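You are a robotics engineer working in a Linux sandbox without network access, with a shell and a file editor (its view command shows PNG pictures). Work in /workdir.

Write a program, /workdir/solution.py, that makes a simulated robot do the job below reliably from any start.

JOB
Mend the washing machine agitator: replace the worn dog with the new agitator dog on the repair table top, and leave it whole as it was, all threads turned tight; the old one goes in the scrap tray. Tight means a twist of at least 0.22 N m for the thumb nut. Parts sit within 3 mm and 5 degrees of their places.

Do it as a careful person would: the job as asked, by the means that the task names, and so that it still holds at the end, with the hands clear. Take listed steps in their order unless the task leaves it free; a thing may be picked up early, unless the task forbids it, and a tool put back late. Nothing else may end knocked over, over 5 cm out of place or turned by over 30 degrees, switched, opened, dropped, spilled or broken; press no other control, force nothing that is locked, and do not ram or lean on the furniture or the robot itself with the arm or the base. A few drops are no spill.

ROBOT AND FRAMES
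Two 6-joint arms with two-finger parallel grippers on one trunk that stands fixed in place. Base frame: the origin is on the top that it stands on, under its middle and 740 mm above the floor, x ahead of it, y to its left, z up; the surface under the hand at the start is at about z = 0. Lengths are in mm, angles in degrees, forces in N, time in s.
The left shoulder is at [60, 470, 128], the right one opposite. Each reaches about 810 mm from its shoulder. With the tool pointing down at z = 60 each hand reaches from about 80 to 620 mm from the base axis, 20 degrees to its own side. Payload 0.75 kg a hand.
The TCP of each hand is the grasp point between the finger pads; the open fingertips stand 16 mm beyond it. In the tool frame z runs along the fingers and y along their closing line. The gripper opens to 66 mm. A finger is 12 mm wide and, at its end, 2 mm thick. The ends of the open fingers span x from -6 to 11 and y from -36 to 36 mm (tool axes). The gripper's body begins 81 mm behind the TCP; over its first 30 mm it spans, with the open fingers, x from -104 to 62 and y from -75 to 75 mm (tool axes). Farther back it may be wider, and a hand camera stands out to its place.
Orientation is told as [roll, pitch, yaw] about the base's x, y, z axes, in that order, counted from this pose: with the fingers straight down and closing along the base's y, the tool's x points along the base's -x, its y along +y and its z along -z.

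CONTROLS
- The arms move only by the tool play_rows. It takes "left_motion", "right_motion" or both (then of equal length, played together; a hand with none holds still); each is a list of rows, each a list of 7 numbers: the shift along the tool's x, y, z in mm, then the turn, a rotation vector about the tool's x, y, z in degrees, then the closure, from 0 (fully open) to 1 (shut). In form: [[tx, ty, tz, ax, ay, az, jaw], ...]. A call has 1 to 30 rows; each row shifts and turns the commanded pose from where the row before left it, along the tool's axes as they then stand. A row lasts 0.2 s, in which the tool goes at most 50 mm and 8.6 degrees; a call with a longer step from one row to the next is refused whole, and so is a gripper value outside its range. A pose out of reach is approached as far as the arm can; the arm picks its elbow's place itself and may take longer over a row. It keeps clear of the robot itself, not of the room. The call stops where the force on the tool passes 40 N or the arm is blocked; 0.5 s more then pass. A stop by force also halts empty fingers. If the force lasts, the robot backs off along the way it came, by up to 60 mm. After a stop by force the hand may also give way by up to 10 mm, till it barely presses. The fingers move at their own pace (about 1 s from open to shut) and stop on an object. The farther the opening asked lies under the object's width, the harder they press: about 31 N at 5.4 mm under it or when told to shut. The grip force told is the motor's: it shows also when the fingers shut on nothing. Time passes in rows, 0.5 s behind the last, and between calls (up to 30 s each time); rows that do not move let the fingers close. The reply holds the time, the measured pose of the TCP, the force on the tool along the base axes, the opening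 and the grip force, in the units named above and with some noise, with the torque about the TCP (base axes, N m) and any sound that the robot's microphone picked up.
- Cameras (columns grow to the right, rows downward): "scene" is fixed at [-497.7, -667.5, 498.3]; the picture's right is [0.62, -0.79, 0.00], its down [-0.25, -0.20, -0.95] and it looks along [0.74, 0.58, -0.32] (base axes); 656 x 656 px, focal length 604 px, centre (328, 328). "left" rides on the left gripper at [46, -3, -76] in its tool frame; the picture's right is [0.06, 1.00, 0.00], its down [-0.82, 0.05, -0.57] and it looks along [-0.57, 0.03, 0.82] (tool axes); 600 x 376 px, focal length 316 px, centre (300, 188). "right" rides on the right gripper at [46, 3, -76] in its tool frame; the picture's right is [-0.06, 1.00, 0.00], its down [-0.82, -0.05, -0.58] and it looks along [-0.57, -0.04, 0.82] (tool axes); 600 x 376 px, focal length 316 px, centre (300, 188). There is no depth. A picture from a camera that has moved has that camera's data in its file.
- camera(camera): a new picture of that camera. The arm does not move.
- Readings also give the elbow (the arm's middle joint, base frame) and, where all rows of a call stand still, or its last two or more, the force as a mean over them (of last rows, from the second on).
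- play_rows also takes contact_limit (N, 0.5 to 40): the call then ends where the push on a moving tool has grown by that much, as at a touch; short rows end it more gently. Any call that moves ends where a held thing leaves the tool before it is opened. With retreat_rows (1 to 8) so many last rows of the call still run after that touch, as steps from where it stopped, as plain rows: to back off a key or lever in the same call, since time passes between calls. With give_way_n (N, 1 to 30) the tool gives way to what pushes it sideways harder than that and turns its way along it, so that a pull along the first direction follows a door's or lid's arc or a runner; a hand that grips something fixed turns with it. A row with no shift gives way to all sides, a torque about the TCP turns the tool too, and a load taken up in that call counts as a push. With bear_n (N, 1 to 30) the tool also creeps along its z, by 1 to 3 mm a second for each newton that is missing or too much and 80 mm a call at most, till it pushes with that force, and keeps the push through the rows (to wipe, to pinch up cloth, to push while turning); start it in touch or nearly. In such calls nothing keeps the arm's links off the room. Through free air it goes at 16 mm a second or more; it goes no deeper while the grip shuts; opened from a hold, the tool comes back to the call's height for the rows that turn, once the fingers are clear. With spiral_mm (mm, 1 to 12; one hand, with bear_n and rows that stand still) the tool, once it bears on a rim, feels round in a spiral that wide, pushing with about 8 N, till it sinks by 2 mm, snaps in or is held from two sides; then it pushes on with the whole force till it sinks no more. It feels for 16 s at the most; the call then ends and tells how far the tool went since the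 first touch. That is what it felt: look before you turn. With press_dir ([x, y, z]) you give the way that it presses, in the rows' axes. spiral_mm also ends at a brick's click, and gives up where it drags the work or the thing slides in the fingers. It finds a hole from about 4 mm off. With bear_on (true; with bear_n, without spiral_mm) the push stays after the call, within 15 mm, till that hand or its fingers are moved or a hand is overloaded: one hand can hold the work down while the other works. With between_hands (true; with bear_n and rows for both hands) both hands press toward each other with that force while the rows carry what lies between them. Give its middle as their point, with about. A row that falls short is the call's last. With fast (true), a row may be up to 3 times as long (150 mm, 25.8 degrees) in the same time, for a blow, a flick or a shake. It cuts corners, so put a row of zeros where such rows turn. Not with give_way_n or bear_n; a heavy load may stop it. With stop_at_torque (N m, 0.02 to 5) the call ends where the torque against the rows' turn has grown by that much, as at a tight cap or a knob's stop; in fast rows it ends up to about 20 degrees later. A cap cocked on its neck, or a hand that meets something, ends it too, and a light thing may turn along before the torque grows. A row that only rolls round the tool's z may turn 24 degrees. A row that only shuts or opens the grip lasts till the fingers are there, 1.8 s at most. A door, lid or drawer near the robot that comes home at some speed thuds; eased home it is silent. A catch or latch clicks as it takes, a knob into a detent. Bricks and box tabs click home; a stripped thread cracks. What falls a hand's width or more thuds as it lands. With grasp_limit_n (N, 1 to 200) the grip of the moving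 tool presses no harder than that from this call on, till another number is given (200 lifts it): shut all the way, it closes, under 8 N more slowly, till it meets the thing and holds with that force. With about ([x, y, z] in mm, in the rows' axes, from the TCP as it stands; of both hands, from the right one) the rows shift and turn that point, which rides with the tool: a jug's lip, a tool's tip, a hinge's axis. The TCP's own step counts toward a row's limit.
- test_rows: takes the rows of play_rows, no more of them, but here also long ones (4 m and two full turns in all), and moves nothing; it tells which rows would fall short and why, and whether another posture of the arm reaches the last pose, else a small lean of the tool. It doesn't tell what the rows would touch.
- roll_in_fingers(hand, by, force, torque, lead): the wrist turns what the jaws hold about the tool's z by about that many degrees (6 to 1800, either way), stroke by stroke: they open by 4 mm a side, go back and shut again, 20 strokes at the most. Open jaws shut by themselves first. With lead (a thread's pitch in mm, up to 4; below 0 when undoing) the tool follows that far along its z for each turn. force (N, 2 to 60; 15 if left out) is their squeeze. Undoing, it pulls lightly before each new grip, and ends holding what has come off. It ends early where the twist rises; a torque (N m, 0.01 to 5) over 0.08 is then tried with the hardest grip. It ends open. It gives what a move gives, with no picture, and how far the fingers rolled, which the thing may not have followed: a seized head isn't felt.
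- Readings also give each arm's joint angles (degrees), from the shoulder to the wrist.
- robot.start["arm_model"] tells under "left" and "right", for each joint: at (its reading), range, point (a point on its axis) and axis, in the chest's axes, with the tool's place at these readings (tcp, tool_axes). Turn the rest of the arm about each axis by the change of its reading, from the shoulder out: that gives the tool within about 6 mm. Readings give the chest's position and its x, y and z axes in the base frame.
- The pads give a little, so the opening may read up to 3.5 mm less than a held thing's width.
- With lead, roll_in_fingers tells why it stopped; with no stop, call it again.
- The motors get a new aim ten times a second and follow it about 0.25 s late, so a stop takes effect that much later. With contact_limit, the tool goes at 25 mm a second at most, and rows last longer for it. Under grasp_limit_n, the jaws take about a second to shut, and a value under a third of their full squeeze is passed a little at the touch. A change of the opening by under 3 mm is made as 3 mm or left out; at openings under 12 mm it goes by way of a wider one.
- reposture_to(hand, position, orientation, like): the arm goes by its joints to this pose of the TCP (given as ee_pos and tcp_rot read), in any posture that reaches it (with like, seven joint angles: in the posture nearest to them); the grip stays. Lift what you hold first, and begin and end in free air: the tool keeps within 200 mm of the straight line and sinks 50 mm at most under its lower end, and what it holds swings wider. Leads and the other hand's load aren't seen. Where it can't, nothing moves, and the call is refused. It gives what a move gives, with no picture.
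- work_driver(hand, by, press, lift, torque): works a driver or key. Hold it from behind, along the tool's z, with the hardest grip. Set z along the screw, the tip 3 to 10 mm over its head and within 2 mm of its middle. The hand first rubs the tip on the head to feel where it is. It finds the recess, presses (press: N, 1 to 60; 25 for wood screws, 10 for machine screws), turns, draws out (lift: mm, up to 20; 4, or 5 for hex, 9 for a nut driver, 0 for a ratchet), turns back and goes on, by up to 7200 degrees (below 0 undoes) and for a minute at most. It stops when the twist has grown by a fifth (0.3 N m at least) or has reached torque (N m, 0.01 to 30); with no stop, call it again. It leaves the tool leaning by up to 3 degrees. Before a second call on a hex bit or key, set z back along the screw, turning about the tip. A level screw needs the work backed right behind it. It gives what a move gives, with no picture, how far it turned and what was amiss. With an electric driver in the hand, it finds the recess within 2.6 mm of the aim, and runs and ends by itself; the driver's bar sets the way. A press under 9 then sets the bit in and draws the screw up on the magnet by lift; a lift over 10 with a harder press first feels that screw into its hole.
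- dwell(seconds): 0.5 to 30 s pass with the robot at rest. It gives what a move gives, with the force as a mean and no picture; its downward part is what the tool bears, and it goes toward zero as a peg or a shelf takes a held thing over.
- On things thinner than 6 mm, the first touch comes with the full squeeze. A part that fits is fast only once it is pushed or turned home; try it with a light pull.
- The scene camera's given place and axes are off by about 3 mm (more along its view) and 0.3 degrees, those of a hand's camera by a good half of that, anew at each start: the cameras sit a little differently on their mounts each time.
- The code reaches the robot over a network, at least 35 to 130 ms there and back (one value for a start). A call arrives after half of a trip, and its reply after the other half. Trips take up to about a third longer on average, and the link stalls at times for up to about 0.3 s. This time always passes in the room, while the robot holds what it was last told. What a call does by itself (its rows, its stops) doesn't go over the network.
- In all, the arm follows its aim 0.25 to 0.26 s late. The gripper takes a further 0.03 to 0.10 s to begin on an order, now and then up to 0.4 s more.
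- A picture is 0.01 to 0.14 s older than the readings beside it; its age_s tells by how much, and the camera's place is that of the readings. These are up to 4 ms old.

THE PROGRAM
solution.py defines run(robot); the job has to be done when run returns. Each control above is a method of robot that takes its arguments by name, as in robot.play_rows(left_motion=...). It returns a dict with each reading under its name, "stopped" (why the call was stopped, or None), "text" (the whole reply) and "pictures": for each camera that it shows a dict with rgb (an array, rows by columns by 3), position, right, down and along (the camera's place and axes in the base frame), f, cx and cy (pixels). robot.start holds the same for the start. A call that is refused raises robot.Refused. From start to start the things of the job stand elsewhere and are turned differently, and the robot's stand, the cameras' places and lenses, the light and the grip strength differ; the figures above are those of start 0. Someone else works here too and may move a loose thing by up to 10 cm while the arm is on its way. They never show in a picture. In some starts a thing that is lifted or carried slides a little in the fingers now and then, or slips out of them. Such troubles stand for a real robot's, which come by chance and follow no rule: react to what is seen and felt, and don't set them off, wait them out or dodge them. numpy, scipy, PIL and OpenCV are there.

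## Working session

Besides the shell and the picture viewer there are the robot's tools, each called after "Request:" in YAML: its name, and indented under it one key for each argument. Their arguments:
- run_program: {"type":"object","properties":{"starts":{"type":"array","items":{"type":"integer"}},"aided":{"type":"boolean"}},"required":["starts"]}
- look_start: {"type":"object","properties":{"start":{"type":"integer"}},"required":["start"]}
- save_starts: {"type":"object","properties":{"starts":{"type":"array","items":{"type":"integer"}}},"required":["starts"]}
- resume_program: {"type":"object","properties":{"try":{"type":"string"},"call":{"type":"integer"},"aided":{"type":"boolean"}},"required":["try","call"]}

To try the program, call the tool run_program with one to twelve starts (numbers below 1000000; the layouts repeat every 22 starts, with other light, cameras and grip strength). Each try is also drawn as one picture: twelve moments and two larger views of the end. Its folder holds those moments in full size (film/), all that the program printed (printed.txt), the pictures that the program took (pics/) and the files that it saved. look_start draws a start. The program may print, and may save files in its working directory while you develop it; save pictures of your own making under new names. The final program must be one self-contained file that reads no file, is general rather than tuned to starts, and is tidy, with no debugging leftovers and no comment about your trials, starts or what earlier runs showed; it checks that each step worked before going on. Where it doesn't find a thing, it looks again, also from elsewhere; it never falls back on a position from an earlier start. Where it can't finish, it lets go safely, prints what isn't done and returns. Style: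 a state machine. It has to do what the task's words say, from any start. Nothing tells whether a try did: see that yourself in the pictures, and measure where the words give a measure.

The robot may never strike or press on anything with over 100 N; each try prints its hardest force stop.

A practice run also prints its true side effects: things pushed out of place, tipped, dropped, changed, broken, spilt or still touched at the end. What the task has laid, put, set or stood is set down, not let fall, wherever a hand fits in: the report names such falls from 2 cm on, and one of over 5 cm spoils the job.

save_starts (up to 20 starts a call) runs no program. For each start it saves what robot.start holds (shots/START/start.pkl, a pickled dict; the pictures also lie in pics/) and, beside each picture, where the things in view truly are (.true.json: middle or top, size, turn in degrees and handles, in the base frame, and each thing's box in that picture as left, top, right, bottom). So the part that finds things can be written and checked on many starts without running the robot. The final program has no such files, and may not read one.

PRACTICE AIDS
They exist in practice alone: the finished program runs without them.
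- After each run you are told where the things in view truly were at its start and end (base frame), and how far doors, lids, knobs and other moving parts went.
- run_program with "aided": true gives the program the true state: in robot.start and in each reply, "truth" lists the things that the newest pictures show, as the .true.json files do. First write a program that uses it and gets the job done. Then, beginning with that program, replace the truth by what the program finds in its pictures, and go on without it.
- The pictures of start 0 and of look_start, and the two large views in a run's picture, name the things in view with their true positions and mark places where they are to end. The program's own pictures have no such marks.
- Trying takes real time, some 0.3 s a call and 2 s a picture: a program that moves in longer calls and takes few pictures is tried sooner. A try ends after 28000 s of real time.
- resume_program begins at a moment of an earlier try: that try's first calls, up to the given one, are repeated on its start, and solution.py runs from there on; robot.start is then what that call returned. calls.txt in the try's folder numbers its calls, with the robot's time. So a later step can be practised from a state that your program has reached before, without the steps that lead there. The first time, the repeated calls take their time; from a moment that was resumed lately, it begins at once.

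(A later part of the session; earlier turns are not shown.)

```bash
cd /workdir && wc -l src/*.py && cat src/g_room.py
```

```text
  135 src/a_geometry.py
   43 src/b_kinematics.py
  144 src/c_shapes.py
  208 src/d_vision.py
  208 src/e_arm.py
   57 src/f_calibration.py
  432 src/g_room.py
  208 src/h_scout.py
  246 src/i_fitter.py
  226 src/j_job.py
 1907 total
# ---------------------------------------------------------------- the things on the table

CLEAR_OF_STUD = 222.  # the height of a part's bottom when it is lifted off the agitator
HOVER = 35.  # how far above its aim a hand pauses to look
LEANS = np.unique(np.outer([-1, 1], [0, 15, 30, 40, 47, 53, 60, 75, 90, 110, 130]))
TABLE = lattice(np.arange(-60, 760, 20), span(700, 20), [0])


class Thing:
    """Its shape is what a camera sees, its bulk what an arm keeps away from. It has a pose while it is known to
    stand on the table. It is sought at each of the yaws, or as it was turned, then fitted by each of its sides,
    give or take twirl. Its flanks are its poses when it has fallen over, first on its side."""

    sides, flanks = (0,), ()

    def __init__(self, name, shape, bulk, radius, yaws=None, twirl=0.):
        self.name, self.shape, self.bulk, self.radius, self.yaws, self.twirl = name, shape, bulk, radius, yaws, twirl
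        self.pose = None


class Part(Thing):
    """The fingers open to opening, take it at the height grip and then read width, or up to excess more. On the
    agitator its bottom lies at the height seat, give or take the play, and it meets nothing above the height gate."""

    play, likeness, excess = shifts(0, 1, 9, 0.25), 0.4, 3.5

    def __init__(self, name, shape, radius, height, grip, width, opening, seat, gate):
        super().__init__(name, shape, Shape(rings=[(0, radius, 0, height)]), radius)
        self.grip, self.width, self.opening, self.seat, self.gate = grip, width, opening, shift(z=seat), gate
        self.hull = np.vstack([[0, 0, 0], circle(radius, 0, 30)[::2, :3], circle(radius, 0.7 * height, 30)[::2, :3]])
        self.grasps, self.skews = np.arange(0, 360, 30), np.zeros(12)
        self.seated_holds, self.berth = self.holds(self.grasps), None
        self.flanks = ([shift(z=radius) @ turn(1, 90) @ shift(z=-height / 2)] * (height > radius)
                       + [shift(z=height) @ turn(1, 180)] * (radius < 20))

    def holds(self, yaws, leans=(0,)):
        """Its poses in the frame of a tool that grips it at these yaws and leans."""
        yaw, lean = lattice(yaws, leans).T
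        height = self.grip - 9 + 3 * np.sin(np.radians(2 * abs(lean))).clip(0)
        return inv(shift(z=height) @ turn(2, yaw) @ turn(1, lean) @ DOWN @ shift(z=-9))

    def loose_holds(self, pose):
        """All holds by which it may be taken up from the pose, and what speaks against each. Fallen over, it is taken
        high enough to spare the table; a big part leaves the fingers no room beyond 75 degrees."""
        leans = LEANS[(abs(LEANS) <= 75) | (self.radius < 20)]
        holds = self.holds(self.grasps + self.skews, leans)
        lack = (13 - (pose @ inv(holds) @ shift(z=9))[:, 2, 3]).clip(0) * lies(pose)
        return holds @ inv(pose) @ shift(z=-lack) @ pose, np.repeat(abs(self.skews) / 4, len(leans))


class Dog(Part):
    """In its pocket it is held upright with the camera outside, or leaning out with the camera inside. Off the table
    it may be taken somewhat askew, if need be."""

    play, excess = shifts(1.5, 0.5), 8.

    def __init__(self, name, shape, sides, likeness):
        super().__init__(name, shape, radius=12, height=22, grip=27, width=17.3, opening=32, seat=112, gate=121)
        self.sides, self.likeness, self.seat, self.twirl = sides, likeness, POCKETS[0], 45
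        self.grasps, self.skews = lattice(np.arange(0, 360, 90), span(34, 17)).T
        self.flanks[:1] = shift(z=9) @ turn(1, 90) @ turn(2, sides) @ shift(z=-11)
        self.seated_holds = np.vstack([self.holds([180]), self.holds([0], [30])])


class Agitator:
    """The base, turned as its carrier is, with the parts that are on it."""

    name, radius, yaws, sides, flanks = 'agitator', 110, None, (0,), ()

    def __init__(self, *parts):
        self.parts, self.pose = list(parts), None

    def has(self, name):
        return any(part.name == name for part in self.parts)

    def without(self, *left_out):
        """What shows of it, but for the dog that is changed; the sleeve hides the carrier, and the cup the nut."""
        hidden = ['new dog', 'worn dog'] + ['nut'] * self.has('cup')
        shown = [part.shape.at(part.seat) for part in self.parts if part not in left_out and part.name not in hidden]
        return sum(shown, BASE + (STUD if self.has('sleeve') else CARRIER))

    @property
    def shape(self):
        return self.without()

    @property
    def bulk(self):
        base = Shape(rings=[(0, 110, 0, 22), (0, 88, 0, 42), (0, 62, 0, 60), (0, 42, 0, 134), (0, 25, 0, 210)])
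        return sum((part.bulk.at(part.seat) for part in self.parts), base)

    @property
    def twirl(self):
        return 0 if self.has('sleeve') else 45


Move = collections.namedtuple('Move', 'effort arm hold goal')


class Room:
    """What is known of the things on the table, and where that lets the arms go."""

    def __init__(self):
        self.cup = Part('cup', CUP, radius=42, height=73, grip=71, width=28, opening=54, seat=161, gate=185)
        self.nut = Part('nut', NUT, radius=17, height=18, grip=20, width=32.5, opening=48, seat=176, gate=213)
        self.retainer = Part('retainer', RETAINER, radius=45, height=20, grip=24, width=38.4, opening=51, seat=156,
                             gate=213)
        self.sleeve = Part('sleeve', SLEEVE, radius=62, height=96, grip=99, width=46.2, opening=66, seat=60, gate=140)
        self.sleeve.bulk = Shape(rings=[(0, 62, 0, 72), (0, 45, 72, 81), (0, 24, 81, 96)])
        self.sleeve.flanks = [shift(z=53) @ turn(1, 107) @ shift(z=-48)]  # on its auger, the neck slopes down
        self.worn_dog = Dog('worn dog', WORN_DOG, sides=(0, 90), likeness=0.4)
        self.new_dog = Dog('new dog', NEW_DOG, sides=(0, 90, 180, 270), likeness=0.65)
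        self.agitator = Agitator(self.worn_dog, self.sleeve, self.retainer, self.nut, self.cup)
        self.tray = Thing('scrap tray', TRAY, block((-65, 65), (-50, 50), 0, 22), 65, range(0, 180, 30), 23)
        self.leaflet = Thing('leaflet', LEAFLET, LEAFLET, 210, range(-120, -59, 10), 8)
        self.box = Thing('parts box', BOX, BOX, 50, range(0, 180, 20))
        self.clutter = TABLE[:1]  # the points of the table that were not seen to be bare
        self.table, self.wall = TABLE, 560.  # the points of the table, and how far ahead the wall behind it stands
        self.lane = None  # the poses through which the agitator is slid

    @staticmethod
    def bare(views):
        return np.max([view.sample(view.tone(WOOD), view.pixels(TABLE)[None])[0] for view in views], 0) > 0.1

    def note_table(self, views):
        """The table ends where hardly any wood is seen."""
        inside, bare = np.ones(len(TABLE), bool), self.bare(views)
        for along in TABLE.T[:2]:
            lines, counts = np.unique(along[bare], return_counts=True)
            lines = lines[counts > counts.max() / 4]
            inside &= (along >= lines.min()) & (along <= lines.max())
        self.table, self.wall = TABLE[inside], TABLE[inside, 0].max() - 10

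    def note_clutter(self, views):
        self.clutter = TABLE[~self.bare(views) & (apart(shift(*TABLE.T), self.agitator.pose) > 150)]

    def standing(self, *ignored):
        things = (self.agitator, self.tray, self.leaflet, self.box, self.cup, self.nut, self.retainer, self.sleeve,
                  self.worn_dog, self.new_dog)
        return [thing for thing in things if thing.pose is not None and thing not in ignored]

    def place_of(self, part):
        return self.agitator.pose @ part.seat if part in self.agitator.parts else part.pose

    def blockers(self, view, *ignored):
        """The shapes that may hide something from the view, with their poses."""
        load = [(view.arm.load.shape, view.tool @ view.arm.hold)] if view.arm.load else []
        return FIXTURES + load + [(thing.shape, thing.pose) for thing in self.standing(*ignored)]

    def distance(self, points, *ignored):
        bulks = FIXTURES + [(thing.bulk, thing.pose) for thing in self.standing(*ignored)]
        return np.min([self.wall - points[..., 0], *(bulk.distance(carry(inv(at), points)) for bulk, at in bulks)], 0)

    def clearance(self, arm, joints, gap, *ignored, load=None, low=1.):
        """How near each posture comes to anything. The height of the fingers' ends counts low times over."""
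        middles, radii = arm.balls(joints, gap, load)
        table = (middles[..., 2] - radii) * np.where(radii < 15, low, 1) + 5 * (radii > 0)
        return np.minimum(self.distance(middles, *ignored) - radii, table).min(-1)

    def effort(self, arm, tools, gap, *ignored):
        """How awkward each pose of the tool is; infinite where the arm cannot take it."""
        joints = arm.solve(tools)
        leeway = arm.leeway(joints)
        room = np.zeros(leeway.shape)
        room[leeway > 0] = self.clearance(arm, joints[leeway > 0], gap, *ignored, low=8)
        effort = (3 * ramp(leeway, 14, 0) ** 2 + 10 * ramp(room, 45, 5) ** 2 + abs(joints[..., 5]) / 600
                  + (180 - tilt_of(tools)) / 20 + 3 * ramp(tilt_of(tools), 150, 125) ** 2)
        for blocked in arm.shunned:
            effort += 6 * ramp(norm(joints - blocked, axis=-1), 50, 10)
        return np.where(room > 5, effort, np.inf)

    @staticmethod
    def hover(pose, hold):
        """Where the tool waits above a pose of a part: on the agitator, clear of the stud; where a fallen part's top
        slopes down, clear of its overhang."""
        overhang = 1.4 * HOVER * np.maximum(-pose[..., 2, 2], 0)
        return shift(overhang * pose[..., 0, 2], overhang * pose[..., 1, 2],
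                     np.maximum(HOVER, (CLEAR_OF_STUD - pose[..., 2, 3]) * aloft(pose))) @ pose @ inv(hold)

    def handling(self, arm, part, poses, holds, *ignored):
        """For each pose of the part and each hold, the effort of taking it up or setting it down there."""
        poses = poses[:, None]
        return np.maximum(*(self.effort(arm, tools, part.opening, part, *ignored)
                            for tools in (poses @ inv(holds), self.hover(poses, holds))))

    def headroom(self, arm):
        """How far the hand has to rise to get clear of things."""
        heights = np.arange(0, 210, 10)
        joints = arm.solve(shift(z=heights) @ arm.pose)
        room = self.clearance(arm, joints, arm.gap, load=arm.load).clip(None, 20)
        return heights[np.where(arm.leeway(joints) > 0, room, -np.inf).argmax()]

    def spots(self, part, step=25):
        """Bare places on the table for the part, and how cramped each is."""
        places = lattice(np.arange(40, 520, step), span(610, step), [0])
        places = places[norm(abs(places) - [60, 470, 0], axis=1) > HOUSING + 33]
        room = np.minimum(self.distance(places, part), cKDTree(self.clutter).query(places)[0]) - part.radius
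        poses = shift(*places[room > 16].T)[:, None] @ turn(2, np.arange(0, 360, 60))
        return poses.reshape(-1, 4, 4), np.repeat(4 * ramp(room[room > 16], 70, 16) ** 2, 6)

    def parking(self, part, near, count=None):
        """So many of the best spots for the part to wait on, and their costs."""
        spots, cramped = self.spots(part)
        costs = cramped / 4 + apart(spots, near) / 20 + 40 * self.in_lane(part, spots)
        best = np.argsort(costs)[:count]
        return spots[best], costs[best]

    def in_lane(self, part, poses):
        """Whether the agitator would meet the part there; only the cup is off while it is slid."""
        gaps = apart(poses[..., None, :, :], self.lane).min(-1) - self.agitator.radius - part.radius
        return (gaps < 25) & (part is self.cup)

    def plan(self, arms, part, goals, costs=0., within=None):
        """The next move that brings the part to one of the goals within the tray or the agitator, or on the table;
        where no hand can do it in one, a move to a spot on the way. A hand that holds the part goes on with it."""
        on_stud, moves, ways = part in self.agitator.parts and part is not self.cup, [], []
        for arm in arms:
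            if arm.load is part:
                holds, take = arm.hold[None], np.zeros(1)
            elif any(other.load is part for other in arms):
                continue
            else:
                holds, take = (part.seated_holds, 0) if on_stud else part.loose_holds(self.place_of(part))
                take = take + self.handling(arm, part, self.place_of(part)[None], holds, self.support(part))[0]
            holds, take = holds[take < np.inf], take[take < np.inf]
            if len(holds):
                ways.append((arm, holds, take))
                effort = take + self.finish(arm, part, goals, holds, within) + np.reshape(costs, (-1, 1))
                moves.append(cheapest(effort, arm, holds, goals))
        if within and all(move.effort > 9 for move in moves):
            spots, onward = self.spots(part, 45)
            every = part.holds(np.unique(part.grasps), span(30, 30))
            onward = onward + apart(spots, goals[0]) / 200
            onward = onward + np.min([(self.handling(arm, part, spots, every)
                                       + self.finish(arm, part, goals, every, within).min(0)).min(1)
                                      for arm in arms], 0)
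            spots, onward = spots[onward < np.inf], onward[onward < np.inf]
            for arm, holds, take in ways:
                effort = take + self.handling(arm, part, spots, holds) + onward[:, None] + 5
                moves.append(cheapest(effort, arm, holds, spots))
        return best_of(moves, f'no hand can bring the {part.name} to its place')

    def righting(self, arms, part):
        """The goals for a part that has fallen over, and their costs: upright, or else handily on its side."""
        spots, costs = self.spots(part, 45)
        costs += apart(spots, part.pose) / 100
        lying, holds = shift(z=4) @ spots @ part.flanks[0], part.holds([0, 180], (-47, 47))
        onward = costs + 12 + np.min([self.handling(arm, part, lying, holds).min(1) for arm in arms], 0)
        best, rolls = np.argsort(onward)[:200], turn(2, np.unique(part.grasps))
        lying = (lying[best, None] @ rolls).reshape(-1, 4, 4)
        return np.vstack([spots, lying]), np.r_[costs, np.repeat(onward[best], len(rolls))]

    def support(self, part):
        """What the part stands in."""
        if part in self.agitator.parts or aloft(part.pose):
            return self.agitator
        return self.tray if self.in_tray(part.pose) else None

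    def in_tray(self, pose):
        return self.tray.pose is not None and (abs((inv(self.tray.pose) @ pose)[:2, 3]) < (62, 47)).all()

    def finish(self, arm, part, goals, holds, within):
        """The effort of each goal with each hold; on the agitator only holds like the part's seated ones will do."""
        effort = self.handling(arm, part, goals, holds, within)
        if within is self.agitator:
            axes = np.einsum('hij,sij->hs', holds[:, :3, :3], part.seated_holds[:, :3, :3])
            effort[:, axes.max(1) < 1 + 2 * np.cos(np.radians(14))] = np.inf
        return effort

    def seating(self, arm, part):
        """The easiest way for the arm to hold the part on its seat."""
        goals = (self.agitator.pose @ part.seat)[None]
        effort = self.handling(arm, part, goals, part.seated_holds, self.agitator)
        return best_of([cheapest(effort, arm, part.seated_holds, goals)], f'no hand can reach the {part.name}')

    def track(self, goal):
        """The poses of the agitator on its straight way to the goal."""
        start = self.agitator.pose
        return nudge(start, np.linspace(0, 1, 7)[:, None] * offset(goal, start) * [1, 1, 0, 0, 0, 0])

    def hauling(self, arms, part, goal):
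        """The best way to slide the agitator by the part straight to the goal."""
        poses, holds = self.track(goal) @ part.seat, part.holds(np.arange(0, 360, 15), span(40, 10))
        return best_of([cheapest(self.handling(arm, part, poses, holds, self.agitator).max(0, keepdims=True), arm,
                                 holds, [goal]) for arm in arms], 'no hand can slide the agitator')

    def workplace(self, arms):
        """The arm that is to work on the agitator, and where that should stand for it. The parts get their berths."""
        home, options = self.agitator.pose, []
        for arm in arms:
            poses = nudge(home, shifts(280, 7))
            gaps = self.distance(poses[:, :3, 3], self.agitator) - self.agitator.radius
            poses, gaps = poses[gaps > 10], gaps[gaps > 10]
            effort = self.handling(arm, self.sleeve, poses @ self.sleeve.seat, self.sleeve.holds(span(120, 120)),
                                   self.agitator).min(1) + apart(poses, home) / 70 + (apart(poses, home) > 0)
            poses, effort = poses[effort < np.inf], (effort + 4 * ramp(gaps, 17, 10))[effort < np.inf]
            # All round the stud the hand must have room, and but for the wrist's roll reach the pockets.
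            pockets = turn(2, np.arange(0, 360, 30)) @ POCKETS[0] @ inv(self.worn_dog.seated_holds[0])
            joints = arm.solve(poses[:, None] @ pockets)
            leeway = arm.leeway(joints * [1, 1, 1, 1, 1, 0]).min(1)
            room = self.clearance(arm, joints, self.nut.opening, self.agitator).min(1)
            effort += 4 * ramp(leeway, 8, 0) ** 2 + 20 * ramp(leeway, 1, -2) + 6 * ramp(room, 45, 10) ** 2
            options += [(effort[i], arm, poses[i]) for i in np.flatnonzero((leeway > -2) & (room > 10))]
        tried, plans = [], []
        for effort, arm, pose in sorted(options, key=lambda option: option[0]):
            if len(plans) < 4 and len(tried) < 20 and all(apart(pose, other) > 35 for other in tried):
                tried.append(pose)
                room = self.distance(self.track(pose)[:, :3, 3], self.agitator) - self.agitator.radius
                if room.min() < min(10, room[0] - 1):
                    continue
                with contextlib.suppress(Blocked):
                    effort += sum(self.hauling(arms, part, pose).effort for part in (self.nut, self.cup)) / 2
                    carrying, berths = self.rehearse(arms, arm, pose)
                    plans.append((effort + 6 * ramp(room[1:].min(), 60, 10) ** 2 + carrying / 3, arm, pose, berths))
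        if not plans:
            raise Failure('there is no place where a hand can work on the agitator')
        _, arm, pose, berths = min(plans, key=lambda plan: plan[0])
        self.lane = self.track(pose)
        for part in self.agitator.parts:
            part.berth = berths.get(part.name)
        return arm, pose

    def rehearse(self, arms, worker, pose):
        """The effort of all the carrying if the agitator stood at the pose, and the parts' berths. The biggest part
        chooses first; the middle of the table stays free for passing things from hand to hand. The cup comes off
        before the agitator is slid, so it must wait out of the way."""
        room, effort, berths = copy.deepcopy(self), 0., {}
        room.lane = self.track(pose)
        for part in (room.sleeve, room.retainer, room.nut, room.cup):
            room.agitator.pose = room.lane[0 if part is room.cup else -1]
            spots, costs = room.spots(part)
            costs += (3 * ramp(abs(spots[:, 1, 3]), 240, 80) + 4 * ramp(apart(spots, room.new_dog.pose), 170, 70)
                      + apart(spots, pose) / 300)
            if part is room.cup:
                costs += np.minimum(room.handling(worker, part, spots, part.seated_holds[::3]).min(1), 10)
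                costs[room.in_lane(part, spots)] = np.inf
            move = room.plan(arms if part is room.cup else [worker], part, spots[costs < np.inf], costs[costs < np.inf])
            room.agitator.parts.remove(part)
            part.pose, berths[part.name], effort = move.goal, move.goal, effort + move.effort
        room.agitator.pose = pose
        effort += room.plan(arms, room.worn_dog, *room.scrap(), room.tray).effort
        return effort + room.plan(arms, room.new_dog, pose @ POCKETS, 0, room.agitator).effort, berths

    def seek(self, thing, shape, views):
        """All places for the thing, and how well the colours there agree with the shape's in the views."""
        step, ignored = np.clip(thing.radius / 4, 8, 20), [thing] + [self.tray] * isinstance(thing, Dog)
        places = lattice(np.arange(-60, self.wall, step), span(700, step), [0])
        places = places[cKDTree(self.table).query(places)[0] < 50]
        places = places[self.distance(places, *ignored) > min(thing.radius / 2, 30)]
        yaws = thing.yaws or [0 if thing.pose is None else yaw_of(thing.pose)]
        middles, scores = places + [0, 0, shape.skin[:, 2].mean()], np.zeros((len(places), len(yaws)))
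        poses = shift(*places.T)[:, None] @ turn(2, yaws)
        for view in views:
            eye = view.pose[:3, 3]
            behind = eye + (middles - eye) * eye[2] / (eye[2] - middles[:, 2:])
            seen = view.open_to(behind, shift(), self.blockers(view, *ignored))
            seen &= norm(view.pixels(middles) - view.centre, axis=1) < 450
            mask = view.backed(self.table) if isinstance(thing, Part) else 1  # the wall is as pale as some parts
            scores[seen] += view.colour(shape, poses[seen].reshape(-1, 4, 4), mask=mask).clip(0).reshape(-1, len(yaws))
        return poses.reshape(-1, 4, 4), scores.ravel()

    def scrap(self):
        """The goals for the worn dog in the tray, and their costs; it may lie there as it has fallen."""
        places = lattice([-20, 0, 20], [0], [4], np.arange(0, 360, 30))
        goals, costs = self.tray.pose @ upright(*places.T), abs(places[:, 0]) / 20
        flanks = self.worn_dog.flanks
        return np.vstack([goals, *(goals @ flank for flank in flanks)]), np.r_[costs, np.tile(costs + 4, len(flanks))]

    def vantage(self, arm, thing, point, distances, tried, lowest=110., aim=17.):
        """The effort and pose of the tool for a good look at the point, unlike those from the postures tried."""
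        yaw, lean, distance = lattice(np.arange(0, 360, 20), span(45, 15), distances).T
        sight = arm.eye[:3, 3] + distance[:, None] * turn(1, -aim)[:3, 2]
        tools = shift(*point) @ turn(2, yaw) @ turn(1, lean) @ DOWN @ shift(*-sight.T)
        joints, eyes = arm.solve(tools), (tools @ arm.eye)[:, None, :3, 3]
        effort = self.effort(arm, tools, WIDEST) + distance / 100 + 5 * ramp(abs(joints[:, 3]), 35, 60)
        effort += 10 * (self.distance(point + (eyes - point) * np.linspace(0.1, 1, 16)[:, None], thing).min(1) < 5)
        for other in tried:
            effort += 8 * ramp(norm((joints - other) * [1, 1, 1, 1.5, 1.5, 0.5], axis=1), 80, 0)
        effort = np.where((tools[:, 2, 3] > lowest) & (effort < np.inf), effort, np.inf)
        return effort.min(), tools[effort.argmin()]

    def route(self, arm, goal):
        """The legs of a way to the goal: straight there if that is clear, else up or in, across, and down."""
        def detours(pose):
            out = pose[:2, 3] - arm.shoulder[:2, 3]
            straight = shift(*pose[:3, 3]) @ turn(2, yaw_of(pose)) @ DOWN
            for height, radius in lattice([0, 160, 270, 315, 350, 400], [900, 420, 320, 220]):
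                step = [*out * (min(radius / norm(out), 1) - 1), max(height - pose[2, 3], 0)]
                if any(step):
                    yield shift(*step) @ (pose if radius > 500 else straight)

        def safety(legs):
            path = np.vstack([arm.joints, *legs])
            if arm.leeway(path).min() < min(0, *arm.leeway(path[[0, -1]]) - 0.5):
                return -np.inf
            path = np.linspace(path[:-1], path[1:], 2).reshape(-1, 6)
            path = np.vstack([path, (path[:len(path) // 2] + path[len(path) // 2:]) / 2])
            places = arm.tool(path)[:, :3, 3]
            ends = np.minimum(*(norm(places - pose[:3, 3], axis=1) for pose in (start, goal)))
            room = self.clearance(arm, path, arm.gap, load=arm.load)
            return min((room + np.maximum(28 - 0.15 * ends, 0)).min(), 30)

        start = arm.pose
        if safety([arm.arc(start, goal)]) >= 30:
            return [arm.arc(start, goal)]
        ups = [(start, [])] + [(via, [arm.line(start, via)]) for via in detours(start)]
        downs = [(goal, [])] + [(via, [arm.line(via, goal)]) for via in detours(goal)]
        ups, downs = ([(via, legs) for via, legs in ends if not legs or arm.leeway(legs[0]).min() > -1]
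                      for ends in (ups, downs))
        ways = sorted((up + [arm.arc(top, far)] + down for top, up in ups for far, down in downs),
                      key=lambda legs: sum(map(len, legs)) + 2 * len(legs))
        best = (12, None)
        for legs in ways:
            best = max(best, (safety(legs), legs), key=lambda way: way[0])
            if best[0] >= 30:
                break
        if not best[1]:
            raise Blocked(f'there is no clear way for the {arm.side} arm')
        return best[1]


def cheapest(efforts, arm, holds, goals):
    """The move of least effort, from a table of goals by holds."""
    if not efforts.size:
        return Move(np.inf, arm, None, None)
    goal, hold = np.unravel_index(efforts.argmin(), efforts.shape)
    return Move(efforts[goal, hold], arm, holds[hold], goals[goal])


def best_of(moves, trouble):
    if all(move.effort == np.inf for move in moves):
        raise Blocked(trouble)
    return min(moves, key=lambda move: move.effort)
```

```bash
cd /workdir && cat src/h_scout.py
```

```text
# ---------------------------------------------------------------- moving about and looking

class Scout:
    """Finds the things and keeps track of them. Only one arm at a time is away from its rest."""

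    def __init__(self, robot):
        self.arms = [Arm(robot, side) for side in ('left', 'right')]
        self.room = Room()
        self.agitator = self.room.agitator
        self.calibration = Calibration(self.arms)

    def fly(self, arm, goal):
        for leg in self.room.route(arm, goal):
            arm.follow(leg)

    def rest(self, arm):
        goal = upright(260, 470 * arm.sign, 360) @ DOWN
        if norm(offset(arm.pose, goal)[:3]) > 50:
            self.fly(arm, goal)

    def travel(self, arm, goal):
        for other in self.arms:
            if other is not arm:
                self.rest(other)
        self.fly(arm, goal)

    def sweep(self, arm):
        """Looks all round from high up, and learns the table's colour."""
        views = []
        for yaw in arm.sign * np.arange(105, -196, -60):
            self.travel(arm, upright(245, 250 * arm.sign, 350, yaw) @ shift(-80) @ DOWN)
            views.append(arm.look())
        near = TABLE[(abs(TABLE[:, 0] - 220) < 230) & (abs(TABLE[:, 1]) < 550)]
        hues = np.vstack([view.sample(view.hues(), view.pixels(near)[None])[0][view.shows(near, ())] for view in views])
        hues = hues[hues[:, 2] > np.median(hues[:, 2]) - 0.7]
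        hues, glare = hues[glaring(hues) < 1], glaring(hues).mean()  # in glare, only the shaded wood shows its hue
        hues = hues[hues[:, 0] > np.percentile(hues[:, 0], 40 + 55 * glare)]
        arm.wood = np.float32(np.median(hues, 0) + [0, 0, 0.3 * glare])
        return views

    def guess(self, thing, shape, views):
        poses, scores = self.room.seek(thing, shape, views)
        thing.pose = poses[scores.argmax()]

    def trace(self, thing, views):
        """Moves a big thing to where its edges agree best with all the views."""
        for reach, twirl in ((160, 30), (64, 15), (24, 5)):
            starts = nudge(thing.pose, np.outer(span(twirl, twirl / 5), np.eye(6)[5]))
            poses = np.vstack([nudge(start, shifts(reach, reach / 8)) for start in starts])
            scores = sum(view.scores(thing.shape, poses, thing.pose, reach / 16 / view.grain(thing.shape, thing.pose),
                                     self.room.blockers(view, thing)) for view in views)
            thing.pose = poses[scores.argmax()]

    def learn(self, views):
        """Calibrates on the views that show most of the agitator first; those that fail get a second turn."""
        shape, stand = self.agitator.shape, self.calibration.stands[-1]
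        views = sorted(views, key=lambda view: -len(view.edges(shape, stand)[0]))
        for _ in range(min(len(views), 2)):
            views = [view for view in views if not self.calibration.add(view, shape)]
        self.agitator.pose = self.calibration.stands[-1]
        return len(views)

    def circle_agitator(self, arm, count, lowest):
        """Calibrates the arm on count views of the agitator from postures as unlike as may be."""
        views = []
        while count:
            if len(views) == 10:
                raise Failure(f'the {arm.side} camera cannot make out the agitator')
            middle, tried = self.agitator.pose[:3, 3] + [0, 0, 130], [view.joints for view in views]
            self.travel(arm, self.room.vantage(arm, self.agitator, middle, (250, 320, 410, 530, 680), tried, lowest)[1])
            views.append(arm.look())
            count -= not self.learn(views[-1:])
        return views

    def look_at(self, thing, point, distance, views):
        """A view of the point, by the hand that is best placed, unlike the earlier views."""
        lowest = 320 if thing in (self.agitator, self.room.leaflet) else 140
        options = []
        for arm in self.arms:
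            tried = [view.joints for view in views if view.arm is arm]
            options.append((*self.room.vantage(arm, thing, point, distance * np.array([1, 1.3, 1.7, 2.2]), tried,
                                               lowest), arm))
        effort, pose, arm = min(options, key=lambda option: option[0])
        if effort == np.inf:
            return None
        self.travel(arm, pose)
        return arm.look()

    def plain(self, view, thing, fit):
        """Whether the fit is beyond doubt. The knurled nut has fewer clean edges than the rest."""
        return (fit.edges > (0.52 if thing is self.room.nut else 0.7)
                and view.shows(carry(fit.pose, thing.shape.skin[:, :3]), self.room.blockers(view, thing)).mean() > 0.6)

    def sight(self, view, thing, guess, reach, turned=180, flanks=()):
        """Takes the thing's pose from the view; tells whether the view showed it within reach of the guess and turned
        so far at most, or plainly lying there on one of the flanks."""
        blockers, twirl = self.room.blockers(view, thing), max(thing.twirl, 15 * lies(guess))
        if turned > 45:
            fits = [view.find(thing.shape, guess @ turn(2, side), reach, twirl, blockers) for side in thing.sides]
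            if isinstance(thing, Dog):  # a wide search may be drawn to the tray's lettering
                fits.append(view.find(thing.shape, guess, 4, 4, blockers))
        else:
            fits = [view.find(thing.shape, guess, within, min(twirl, turned), blockers) for within in (4, reach)]
        best = max(fits, key=lambda fit: fit.merit + (0.08 if turned > 45 else 0.18) * (fit is fits[0]))
        if best.edges < 0.75:
            fits = [view.find(thing.shape, upright(*guess[:3, 3], yaw) @ flank, reach, 23, blockers)
                    for flank in flanks for yaw in range(0, 360, 45)]
            fits = [fit for fit in fits if self.plain(view, thing, fit)]
            best = max([best, *fits], key=lambda fit: fit.merit + 0.02 * (fit is best))
        if best.good:
            thing.pose = settled(best.pose)
        return best.good

    def inspect(self, arm, thing, turned=180):
        """Measures the thing afresh from where the arm stands."""
        view = arm.look()
        if not self.sight(view, thing, thing.pose, 14, turned):
            raise Lost(thing, 'is not where it was')
        return view

    def locate(self, thing, earlier=()):
        """Finds the thing by its colours, and makes sure by a close look. As long as it does not show, the hands
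        look at what they have not seen of the table, nearest first to where it was."""
        origin = upright(250, 0) if thing.pose is None else thing.pose
        middle, views, refuted = thing.shape.skin[:, :3].mean(0), [], []
        origin = upright(*carry(origin, middle[None])[0, :2], 0, yaw_of(origin))
        unseen = self.room.table[np.argsort(apart(shift(*self.room.table.T), origin))]
        unseen = unseen[self.room.distance(unseen, thing) > 15]

        def likeliest():
            poses, scores = self.room.seek(thing, thing.shape, [*earlier, *views])
            scores *= sum(apart(poses, pose) < 30 for pose in refuted) < 2
            return poses[scores.argmax()] if scores.max() > 0.2 else None

        guess, flanks = (likeliest(), ()) if earlier else (origin, thing.flanks)
        while len(views) < 14 and len(unseen):
            if guess is None:
                view = self.look_at(thing, unseen[0], 350, views)
                unseen = unseen[norm(unseen - unseen[0], axis=1) > 60]
            else:
                guess = shift(z=4 * (isinstance(thing, Part) and self.room.in_tray(guess))) @ guess
                view = self.look_at(thing, carry(guess, middle[None])[0], 150 + 1.5 * thing.radius, views)
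                refuted.append(guess)
            if view:
                views.append(view)
                unseen = unseen[~view.shows(unseen, self.room.blockers(view, thing))]
                if guess is not None and self.sight(view, thing, guess, 12 + thing.radius / 2, flanks=flanks):
                    return views
            guess = likeliest()
        raise Failure(f'the {thing.name} cannot be found')

    def gauge(self, view, part):
        """How far the part lies above its place on the agitator, or None if it is not there."""
        place, blockers = self.agitator.pose @ part.seat, [(self.agitator.without(part), self.agitator.pose)]
        pose = view.search(part.shape, place, part.play, 0.5, blockers, span(part.twirl / 15, 3))
        fit = view.refine(part.shape, pose, pose, (1, 1, 0.3, 1, 1, 0.1 + part.twirl / 15), blockers)
        return pose[2, 3] - place[2, 3] if fit.good and fit.edges > part.likeness and fit.colour > -0.4 else None

    def behold(self, arm):
        """Measures how the load lies in the fingers, where it may have slid down; tells whether that was seen."""
        view, part = arm.look(), arm.load
        before, steps = view.tool @ arm.hold, lattice(span(3, 1), span(1, 1), [0], [0], [0], [0])
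        poses = (shift(z=np.arange(-18, 5))[:, None] @ view.tool @ twist(steps) @ arm.hold).reshape(-1, 4, 4)
        pose = poses[np.argmax(view.scores(part.shape, poses, before, 1) - norm(offset(poses, before), axis=1) / 300)]
        expected = shift(z=min(pose[2, 3] - before[2, 3] + 2, 0)) @ before
        fit = view.refine(part.shape, pose, expected, (3, 1, 2, 0.5, 1.5, 0.1 + part.twirl / 45), axes=view.tool)
        if fit.good:
            arm.hold = inv(view.tool) @ fit.pose
        return fit.good

    def hunt(self, part, views):
        """Seeks the part in any pose on or at the agitator, first by its colour and then by its edges; tells whether
        the views bear one out."""
        shape, blockers = part.shape, [(self.agitator.shape, self.agitator.pose)]
        middle = shift(z=-shape.skin[:, 2].mean())
        places = nudge(shift(z=120) @ self.agitator.pose, shifts(120, 8, 112, 8))
        colours = sum(view.colour(shape, places @ middle) * view.open_to(places[:, :3, 3], shift(), blockers)
                      for view in views)
        yaw, tilt, side = lattice(np.arange(0, 360, 30), [0, 15, 30, 45, 65, 90, 180], part.sides).T
        starts = places[colours.argmax()] @ turn(2, yaw) @ turn(1, tilt) @ turn(2, side)
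        for step in part.radius / 16 + np.array([2.5, 0.5]):
            poses = np.array([nudge(start, shifts(3 * step, step, 3 * step, step)) for start in starts])
            scores = [sum(view.scores(shape, near @ middle, start @ middle, step / 1.5, blockers) for view in views)
                      for start, near in zip(starts, poses)]
            best = poses.reshape(-1, 4, 4)[np.argmax(scores)]
            starts = best @ twist(lattice([0], [0], [0], span(12, 6), span(12, 6), span(part.twirl / 3, 10)))
        if isinstance(part, Dog) and self.agitator.shape.distance((inv(self.agitator.pose) @ best)[None, :3, 3]) < 2:
            return False  # that is one of the sound dogs
        best = best @ middle
        fits = [(view.refine(shape, best, best, np.full(6, 4), blockers, (4, 3, 2, 1.5, 1.5)), view) for view in views]
        fits = [(fit, view) for fit, view in fits if fit.good]
        plain = [fit for fit, view in fits if len(fits) > 1 and self.plain(view, part, fit)]
        if plain:
            part.pose = settled(plain[0].pose)
        return bool(plain)

    def search_agitator(self, part):
        """Looks from several sides whether the part is in its place on the agitator, or else somewhere on it."""
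        agitator, place, views = self.agitator, self.agitator.pose @ part.seat, []
        others, origin = [other for other in agitator.parts if other is not part], self.room.place_of(part)
        agitator.parts, part.pose = others + [part], None
        for _ in range(3):
            view = self.look_at(agitator, place[:3, 3], 220, views)
            if view and self.sight(view, agitator, agitator.pose, 20) and self.gauge(view, part) is not None:
                return True
            views += [view] if view else []
        agitator.parts, part.pose = others, upright(*origin[:2, 3], yaw=yaw_of(origin))
        return len(views) > 1 and self.hunt(part, views)
```

```bash
cd /workdir && cat src/i_fitter.py
```

```text
# ---------------------------------------------------------------- handling the parts

PITCH = 1.25  # of the stud's thread
NUT_DOWN, NUT_LOOSE = 176., 183.  # the height of the nut when it is tight, and when it lies on the thread's end
FIRM_TWIST = 0.46  # N m, as read: the 0.22 asked for, the wrist's friction and a margin
PROBES = 1.3 * np.array([(0, 0), (1, 0), (-1, 0), (0, 1), (0, -1), (1, 1), (-1, -1), (1, -1), (-1, 1), (2, 0), (-2, 0)])


class Fitter(Scout):
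    """Takes parts up, carries them, and sets them down or in."""

    def holder(self, part):
        return self.agitator if part in self.agitator.parts else part

    def approach(self, part, plan):
        """Takes hold of the part as the plan says. The plan is made anew till a look from above bears it out."""
        for _ in range(4):
            move, place = plan(), self.room.place_of(part)
            move.arm.grip(part.opening)
            self.travel(move.arm, self.room.hover(place, move.hold))
            self.inspect(move.arm, self.holder(part))
            if abs(offset(self.room.place_of(part), place)).max() < 8:
                break
        arm, place = move.arm, self.room.place_of(part)
        grasp, hover = place @ inv(move.hold), self.room.hover(place, move.hold)
        slant = (hover - grasp)[:3, 3] / (hover - grasp)[2, 3]
        arm.sound = None
        arm.go(shift(*28 * slant) @ grasp)
        arm.settle(shift(*28 * slant) @ grasp, 1.5, 3)
        if arm.lower(grasp, 7, slant) > 7:
            raise Lost(self.holder(part), 'stops the open fingers')
        self.inspect(arm, self.holder(part), turned=4)
        self.clasp(arm, part, move.hold)
        return arm

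    def clasp(self, arm, part, hold):
        place = self.room.place_of(part)
        if abs(offset(place @ inv(hold), arm.pose)).max() > 12:
            raise Lost(self.holder(part), 'has moved')
        arm.settle(place @ inv(hold), 0.7)
        arm.grip(0)
        if arm.sound == 'pop':  # the grip has jarred the cup loose; let go, it settles straight and does not jam
            arm.grip(part.opening)
            arm.grip(0)
        if not -3.5 < arm.gap - part.width < part.excess:
            raise Lost(part, 'was missed by the fingers')
        arm.load, arm.hold = part, shift(*(inv(arm.pose) @ place - hold)[:3, 3] * [1, 0, 1]) @ hold

    def lift(self, arm):
        """Draws the gripped part up, slowly at first; tells whether it came loose."""
        part = arm.load
        goal = self.room.hover(arm.pose @ arm.hold, arm.hold)
        if part is self.room.cup:
            self.draw_cup(arm)
        if not arm.pull(LIGHT_PULL if part is self.room.nut else 25):
            return False
        if part in self.agitator.parts:
            self.agitator.parts.remove(part)
        part.pose = None
        arm.go(shift(z=8) @ arm.pose, 3, touching=True)
        arm.go(goal, 12)
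        self.behold(arm)
        return True

    def take(self, part, plan):
        arm = self.approach(part, plan)
        if not self.lift(arm):
            raise Lost(part, 'is stuck')
        return arm

    def release(self, arm):
        """Opens the fingers without a jerk and takes them straight up."""
        part, goal = arm.load, self.room.hover(arm.pose @ arm.hold, arm.hold)
        arm.relax()
        arm.grip(part.opening)
        arm.go(goal, 12)

    def set_down(self, arm, place):
        """A place that turns out to be blocked is not chosen again."""
        part = arm.load
        try:
            self.travel(arm, self.room.hover(place, arm.hold))
            self.behold(arm)
            goal = place @ inv(arm.hold)
            arm.go(shift(z=18) @ goal)
            if arm.lower(shift(z=-15) @ goal, 3) > 27:
                raise Blocked(f'the {part.name} meets something above the table')
        except Blocked:
            self.room.clutter = np.vstack([self.room.clutter, place[:3, 3]])
            raise
        part.pose = settled(arm.pose @ arm.hold)
        self.release(arm)
        self.inspect(arm, part)

    def put_aside(self, arm):
        """Sets the load down on a free spot near its berth, or else near the hand; upright, if the hold allows."""
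        part, hanging = arm.load, DOWN @ arm.hold
        spots, costs = self.room.parking(part, arm.pose if part.berth is None else part.berth)
        try:
            move = self.room.plan([arm], part, spots, costs)
        except Blocked:
            spots = shift(z=4 - carry(hanging, part.hull)[:, 2].min()) @ spots @ hanging
            move = self.room.plan([arm], part, spots, costs)
        self.set_down(arm, move.goal)

    def stand_up(self, part):
        """A part that has fallen over is taken with the hand leaning one way, and set down leaning the other."""
        for _ in range(5):
            if not lies(part.pose):
                return
            plan = functools.partial(self.room.plan, self.arms, part, *self.room.righting(self.arms, part))
            self.set_down(self.take(part, plan), plan().goal)
            self.locate(part)
        raise Failure(f'the {part.name} does not stand up')

    def fetch(self, part, goals, within):
        """Gets the part into a hand that can bring it to one of the goals, passing it by the table if need be."""
        def plan():
            return self.room.plan(self.arms, part, *goals(), within)

        for _ in range(4):
            if not any(arm.load for arm in self.arms):
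                self.take(part, plan)
            move = plan()
            if apart(move.goal, within.pose) < 40:
                return move.arm
            self.set_down(move.arm, move.goal)
        raise Failure(f'the {part.name} cannot be brought to the {within.name}')

    def insert(self, arm, part, high):
        """Lowers the part onto the agitator till it rests at most high above its seat; where it meets a rim, it is
        tried again a little to the side. Only a dog leaves the agitator in view, though not how it is turned."""
        def aim(x=0., y=0.):
            if not self.behold(arm):
                raise Lost(part, 'lies askew in the fingers')
            return self.agitator.pose @ part.seat @ inv(arm.hold) @ shift(x, y)

        gate = shift(z=part.gate - part.seat[2, 3])
        self.travel(arm, self.room.hover(self.agitator.pose @ part.seat, arm.hold))
        arm.go(gate @ aim(), 12)
        for probe in PROBES:
            if isinstance(part, Dog):
                self.inspect(arm, self.agitator, turned=0)
            goal = aim(*probe)
            arm.settle(gate @ goal, 0.5, 6)
            height = arm.lower(shift(z=-8) @ goal, 2.5 if part.radius < 40 else 3.5) - 8
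            if height < -4:
                raise Lost(self.agitator, f'is not under the {part.name}')
            if height < high:
                self.agitator.parts.append(part)
                return height
            arm.rise((gate @ goal - arm.pose)[2, 3], 6)
        raise Lost(self.agitator, f'does not take the {part.name}')

    def draw_cup(self, arm):
        """Draws on the gripped cup till it pops off, and rocks it if it jams. It may be loose already, and the least
        dip would snap it home again."""
        height, command = arm.pose[2, 3], arm.command
        for rise, roll, pitch in ((6, 0, 0), (9, 0, 0), (9, 3, 0), (9, -3, 0), (9, 0, -3), (9, 0, 3), (9, 0, 0)):
            arm.send((shift(z=rise) @ command @ turn(0, roll) @ turn(1, pitch))[None])
            if arm.sound == 'pop' or arm.pose[2, 3] > height + 2:
                return

    def press_cup(self, arm):
        """Pushes the gripped cup down, ever harder, till it snaps home."""
        start = arm.pose
        for depth in range(3, 31, 3):
            arm.follow(arm.solve(shift(z=-depth) @ start)[None], touching=True)
            if arm.sound == 'snap' or arm.lift > 27:
                return

    def slide(self, part, goal):
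        """Slides the whole agitator along the table by the part. The hand trails, so it aims beyond the goal."""
        for _ in range(5):
            if apart(self.agitator.pose, goal) < 5:
                return
            arm = self.approach(part, lambda: self.room.hauling(self.arms, part, goal))
            end = shift(*offset(goal, self.agitator.pose)[:2]) @ arm.pose
            start, aim = arm.pose, shift(z=-1.5) @ end
            try:
                for _ in range(4):
                    arm.go(aim, 8, touching=True)
                    if apart(arm.pose, end) < 1:
                        break
                    aim = shift(*offset(end, arm.pose)[:2] * 0.8) @ aim
            finally:
                self.agitator.pose = shift(*offset(arm.pose, start)[:2]) @ self.agitator.pose
            if arm.sound == 'pop':
                arm.relax()
                self.press_cup(arm)
            self.release(arm)
            self.inspect(arm, self.agitator)
        raise Failure('the agitator does not slide into place')

    def nut_hold(self, arm, roll):
        """The move by which the arm holds the nut on the stud with its wrist at that roll."""
        nut = self.room.nut
        holds = nut.holds(np.arange(0, 360, 5))
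        rolls = arm.solve(self.agitator.pose @ nut.seat @ inv(holds))[:, 5]
        return cheapest(abs(rolls - roll)[None], arm, holds, [None])

    def regrip_nut(self, arm, roll):
        """Lets the nut go, rolls the wrist, and takes the nut again where it is seen; tells its height."""
        nut = self.room.nut
        arm.relax()
        arm.grip(nut.opening)
        arm.spin(roll - arm.joints[5])
        height = self.gauge(self.inspect(arm, self.agitator), nut)
        if height is None:
            raise Lost(nut, 'is not seen on the stud')
        nut.seat = shift(z=height) @ nut.seat
        self.clasp(arm, nut, nut.holds([yaw_of(arm.pose) - yaw_of(self.agitator.pose)])[0])
        return nut.seat[2, 3]

    def turn_nut(self, arm, angle, press, **options):
        """Turns the gripped nut, bearing on it by press; tells whether a stop ended that."""
        nut, roll = self.room.nut, arm.joints[5]
        arm.go(shift(z=-press) @ arm.pose, touching=True)
        stopped = arm.spin(angle, angle * PITCH / 360, **options)
        nut.seat = shift(z=max(nut.seat[2, 3] - (arm.joints[5] - roll) * PITCH / 360, NUT_DOWN))
        return stopped

    def tighten_nut(self, arm):
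        """Turns the nut on by small steps, bearing on it so that the base stays; tells whether the twist got firm."""
        self.turn_nut(arm, 20, 4, step=2.5)
        for _ in range(5):
            if arm.torque < FIRM_TWIST:
                arm.spin(7, step=2.5)
        return arm.torque > FIRM_TWIST - 0.07

    def free(self, arm):
        """Leaves the hand open and clear of everything; a loose part in it is set down."""
        part = arm.load
        if part and arm.gap < part.width - 6:
            arm.load = None
            if part not in self.agitator.parts:
                part.pose = upright(*arm.pose[:2, 3], yaw=yaw_of(arm.pose @ arm.hold))
        elif part in self.agitator.parts:
            self.release(arm)
        if not arm.load and arm.gap < 60:
            arm.grip(arm.gap + 12)
        if self.room.headroom(arm):
            arm.rise(self.room.headroom(arm), 10)
        if arm.load:
            self.put_aside(arm)
        arm.grip(WIDEST)
```

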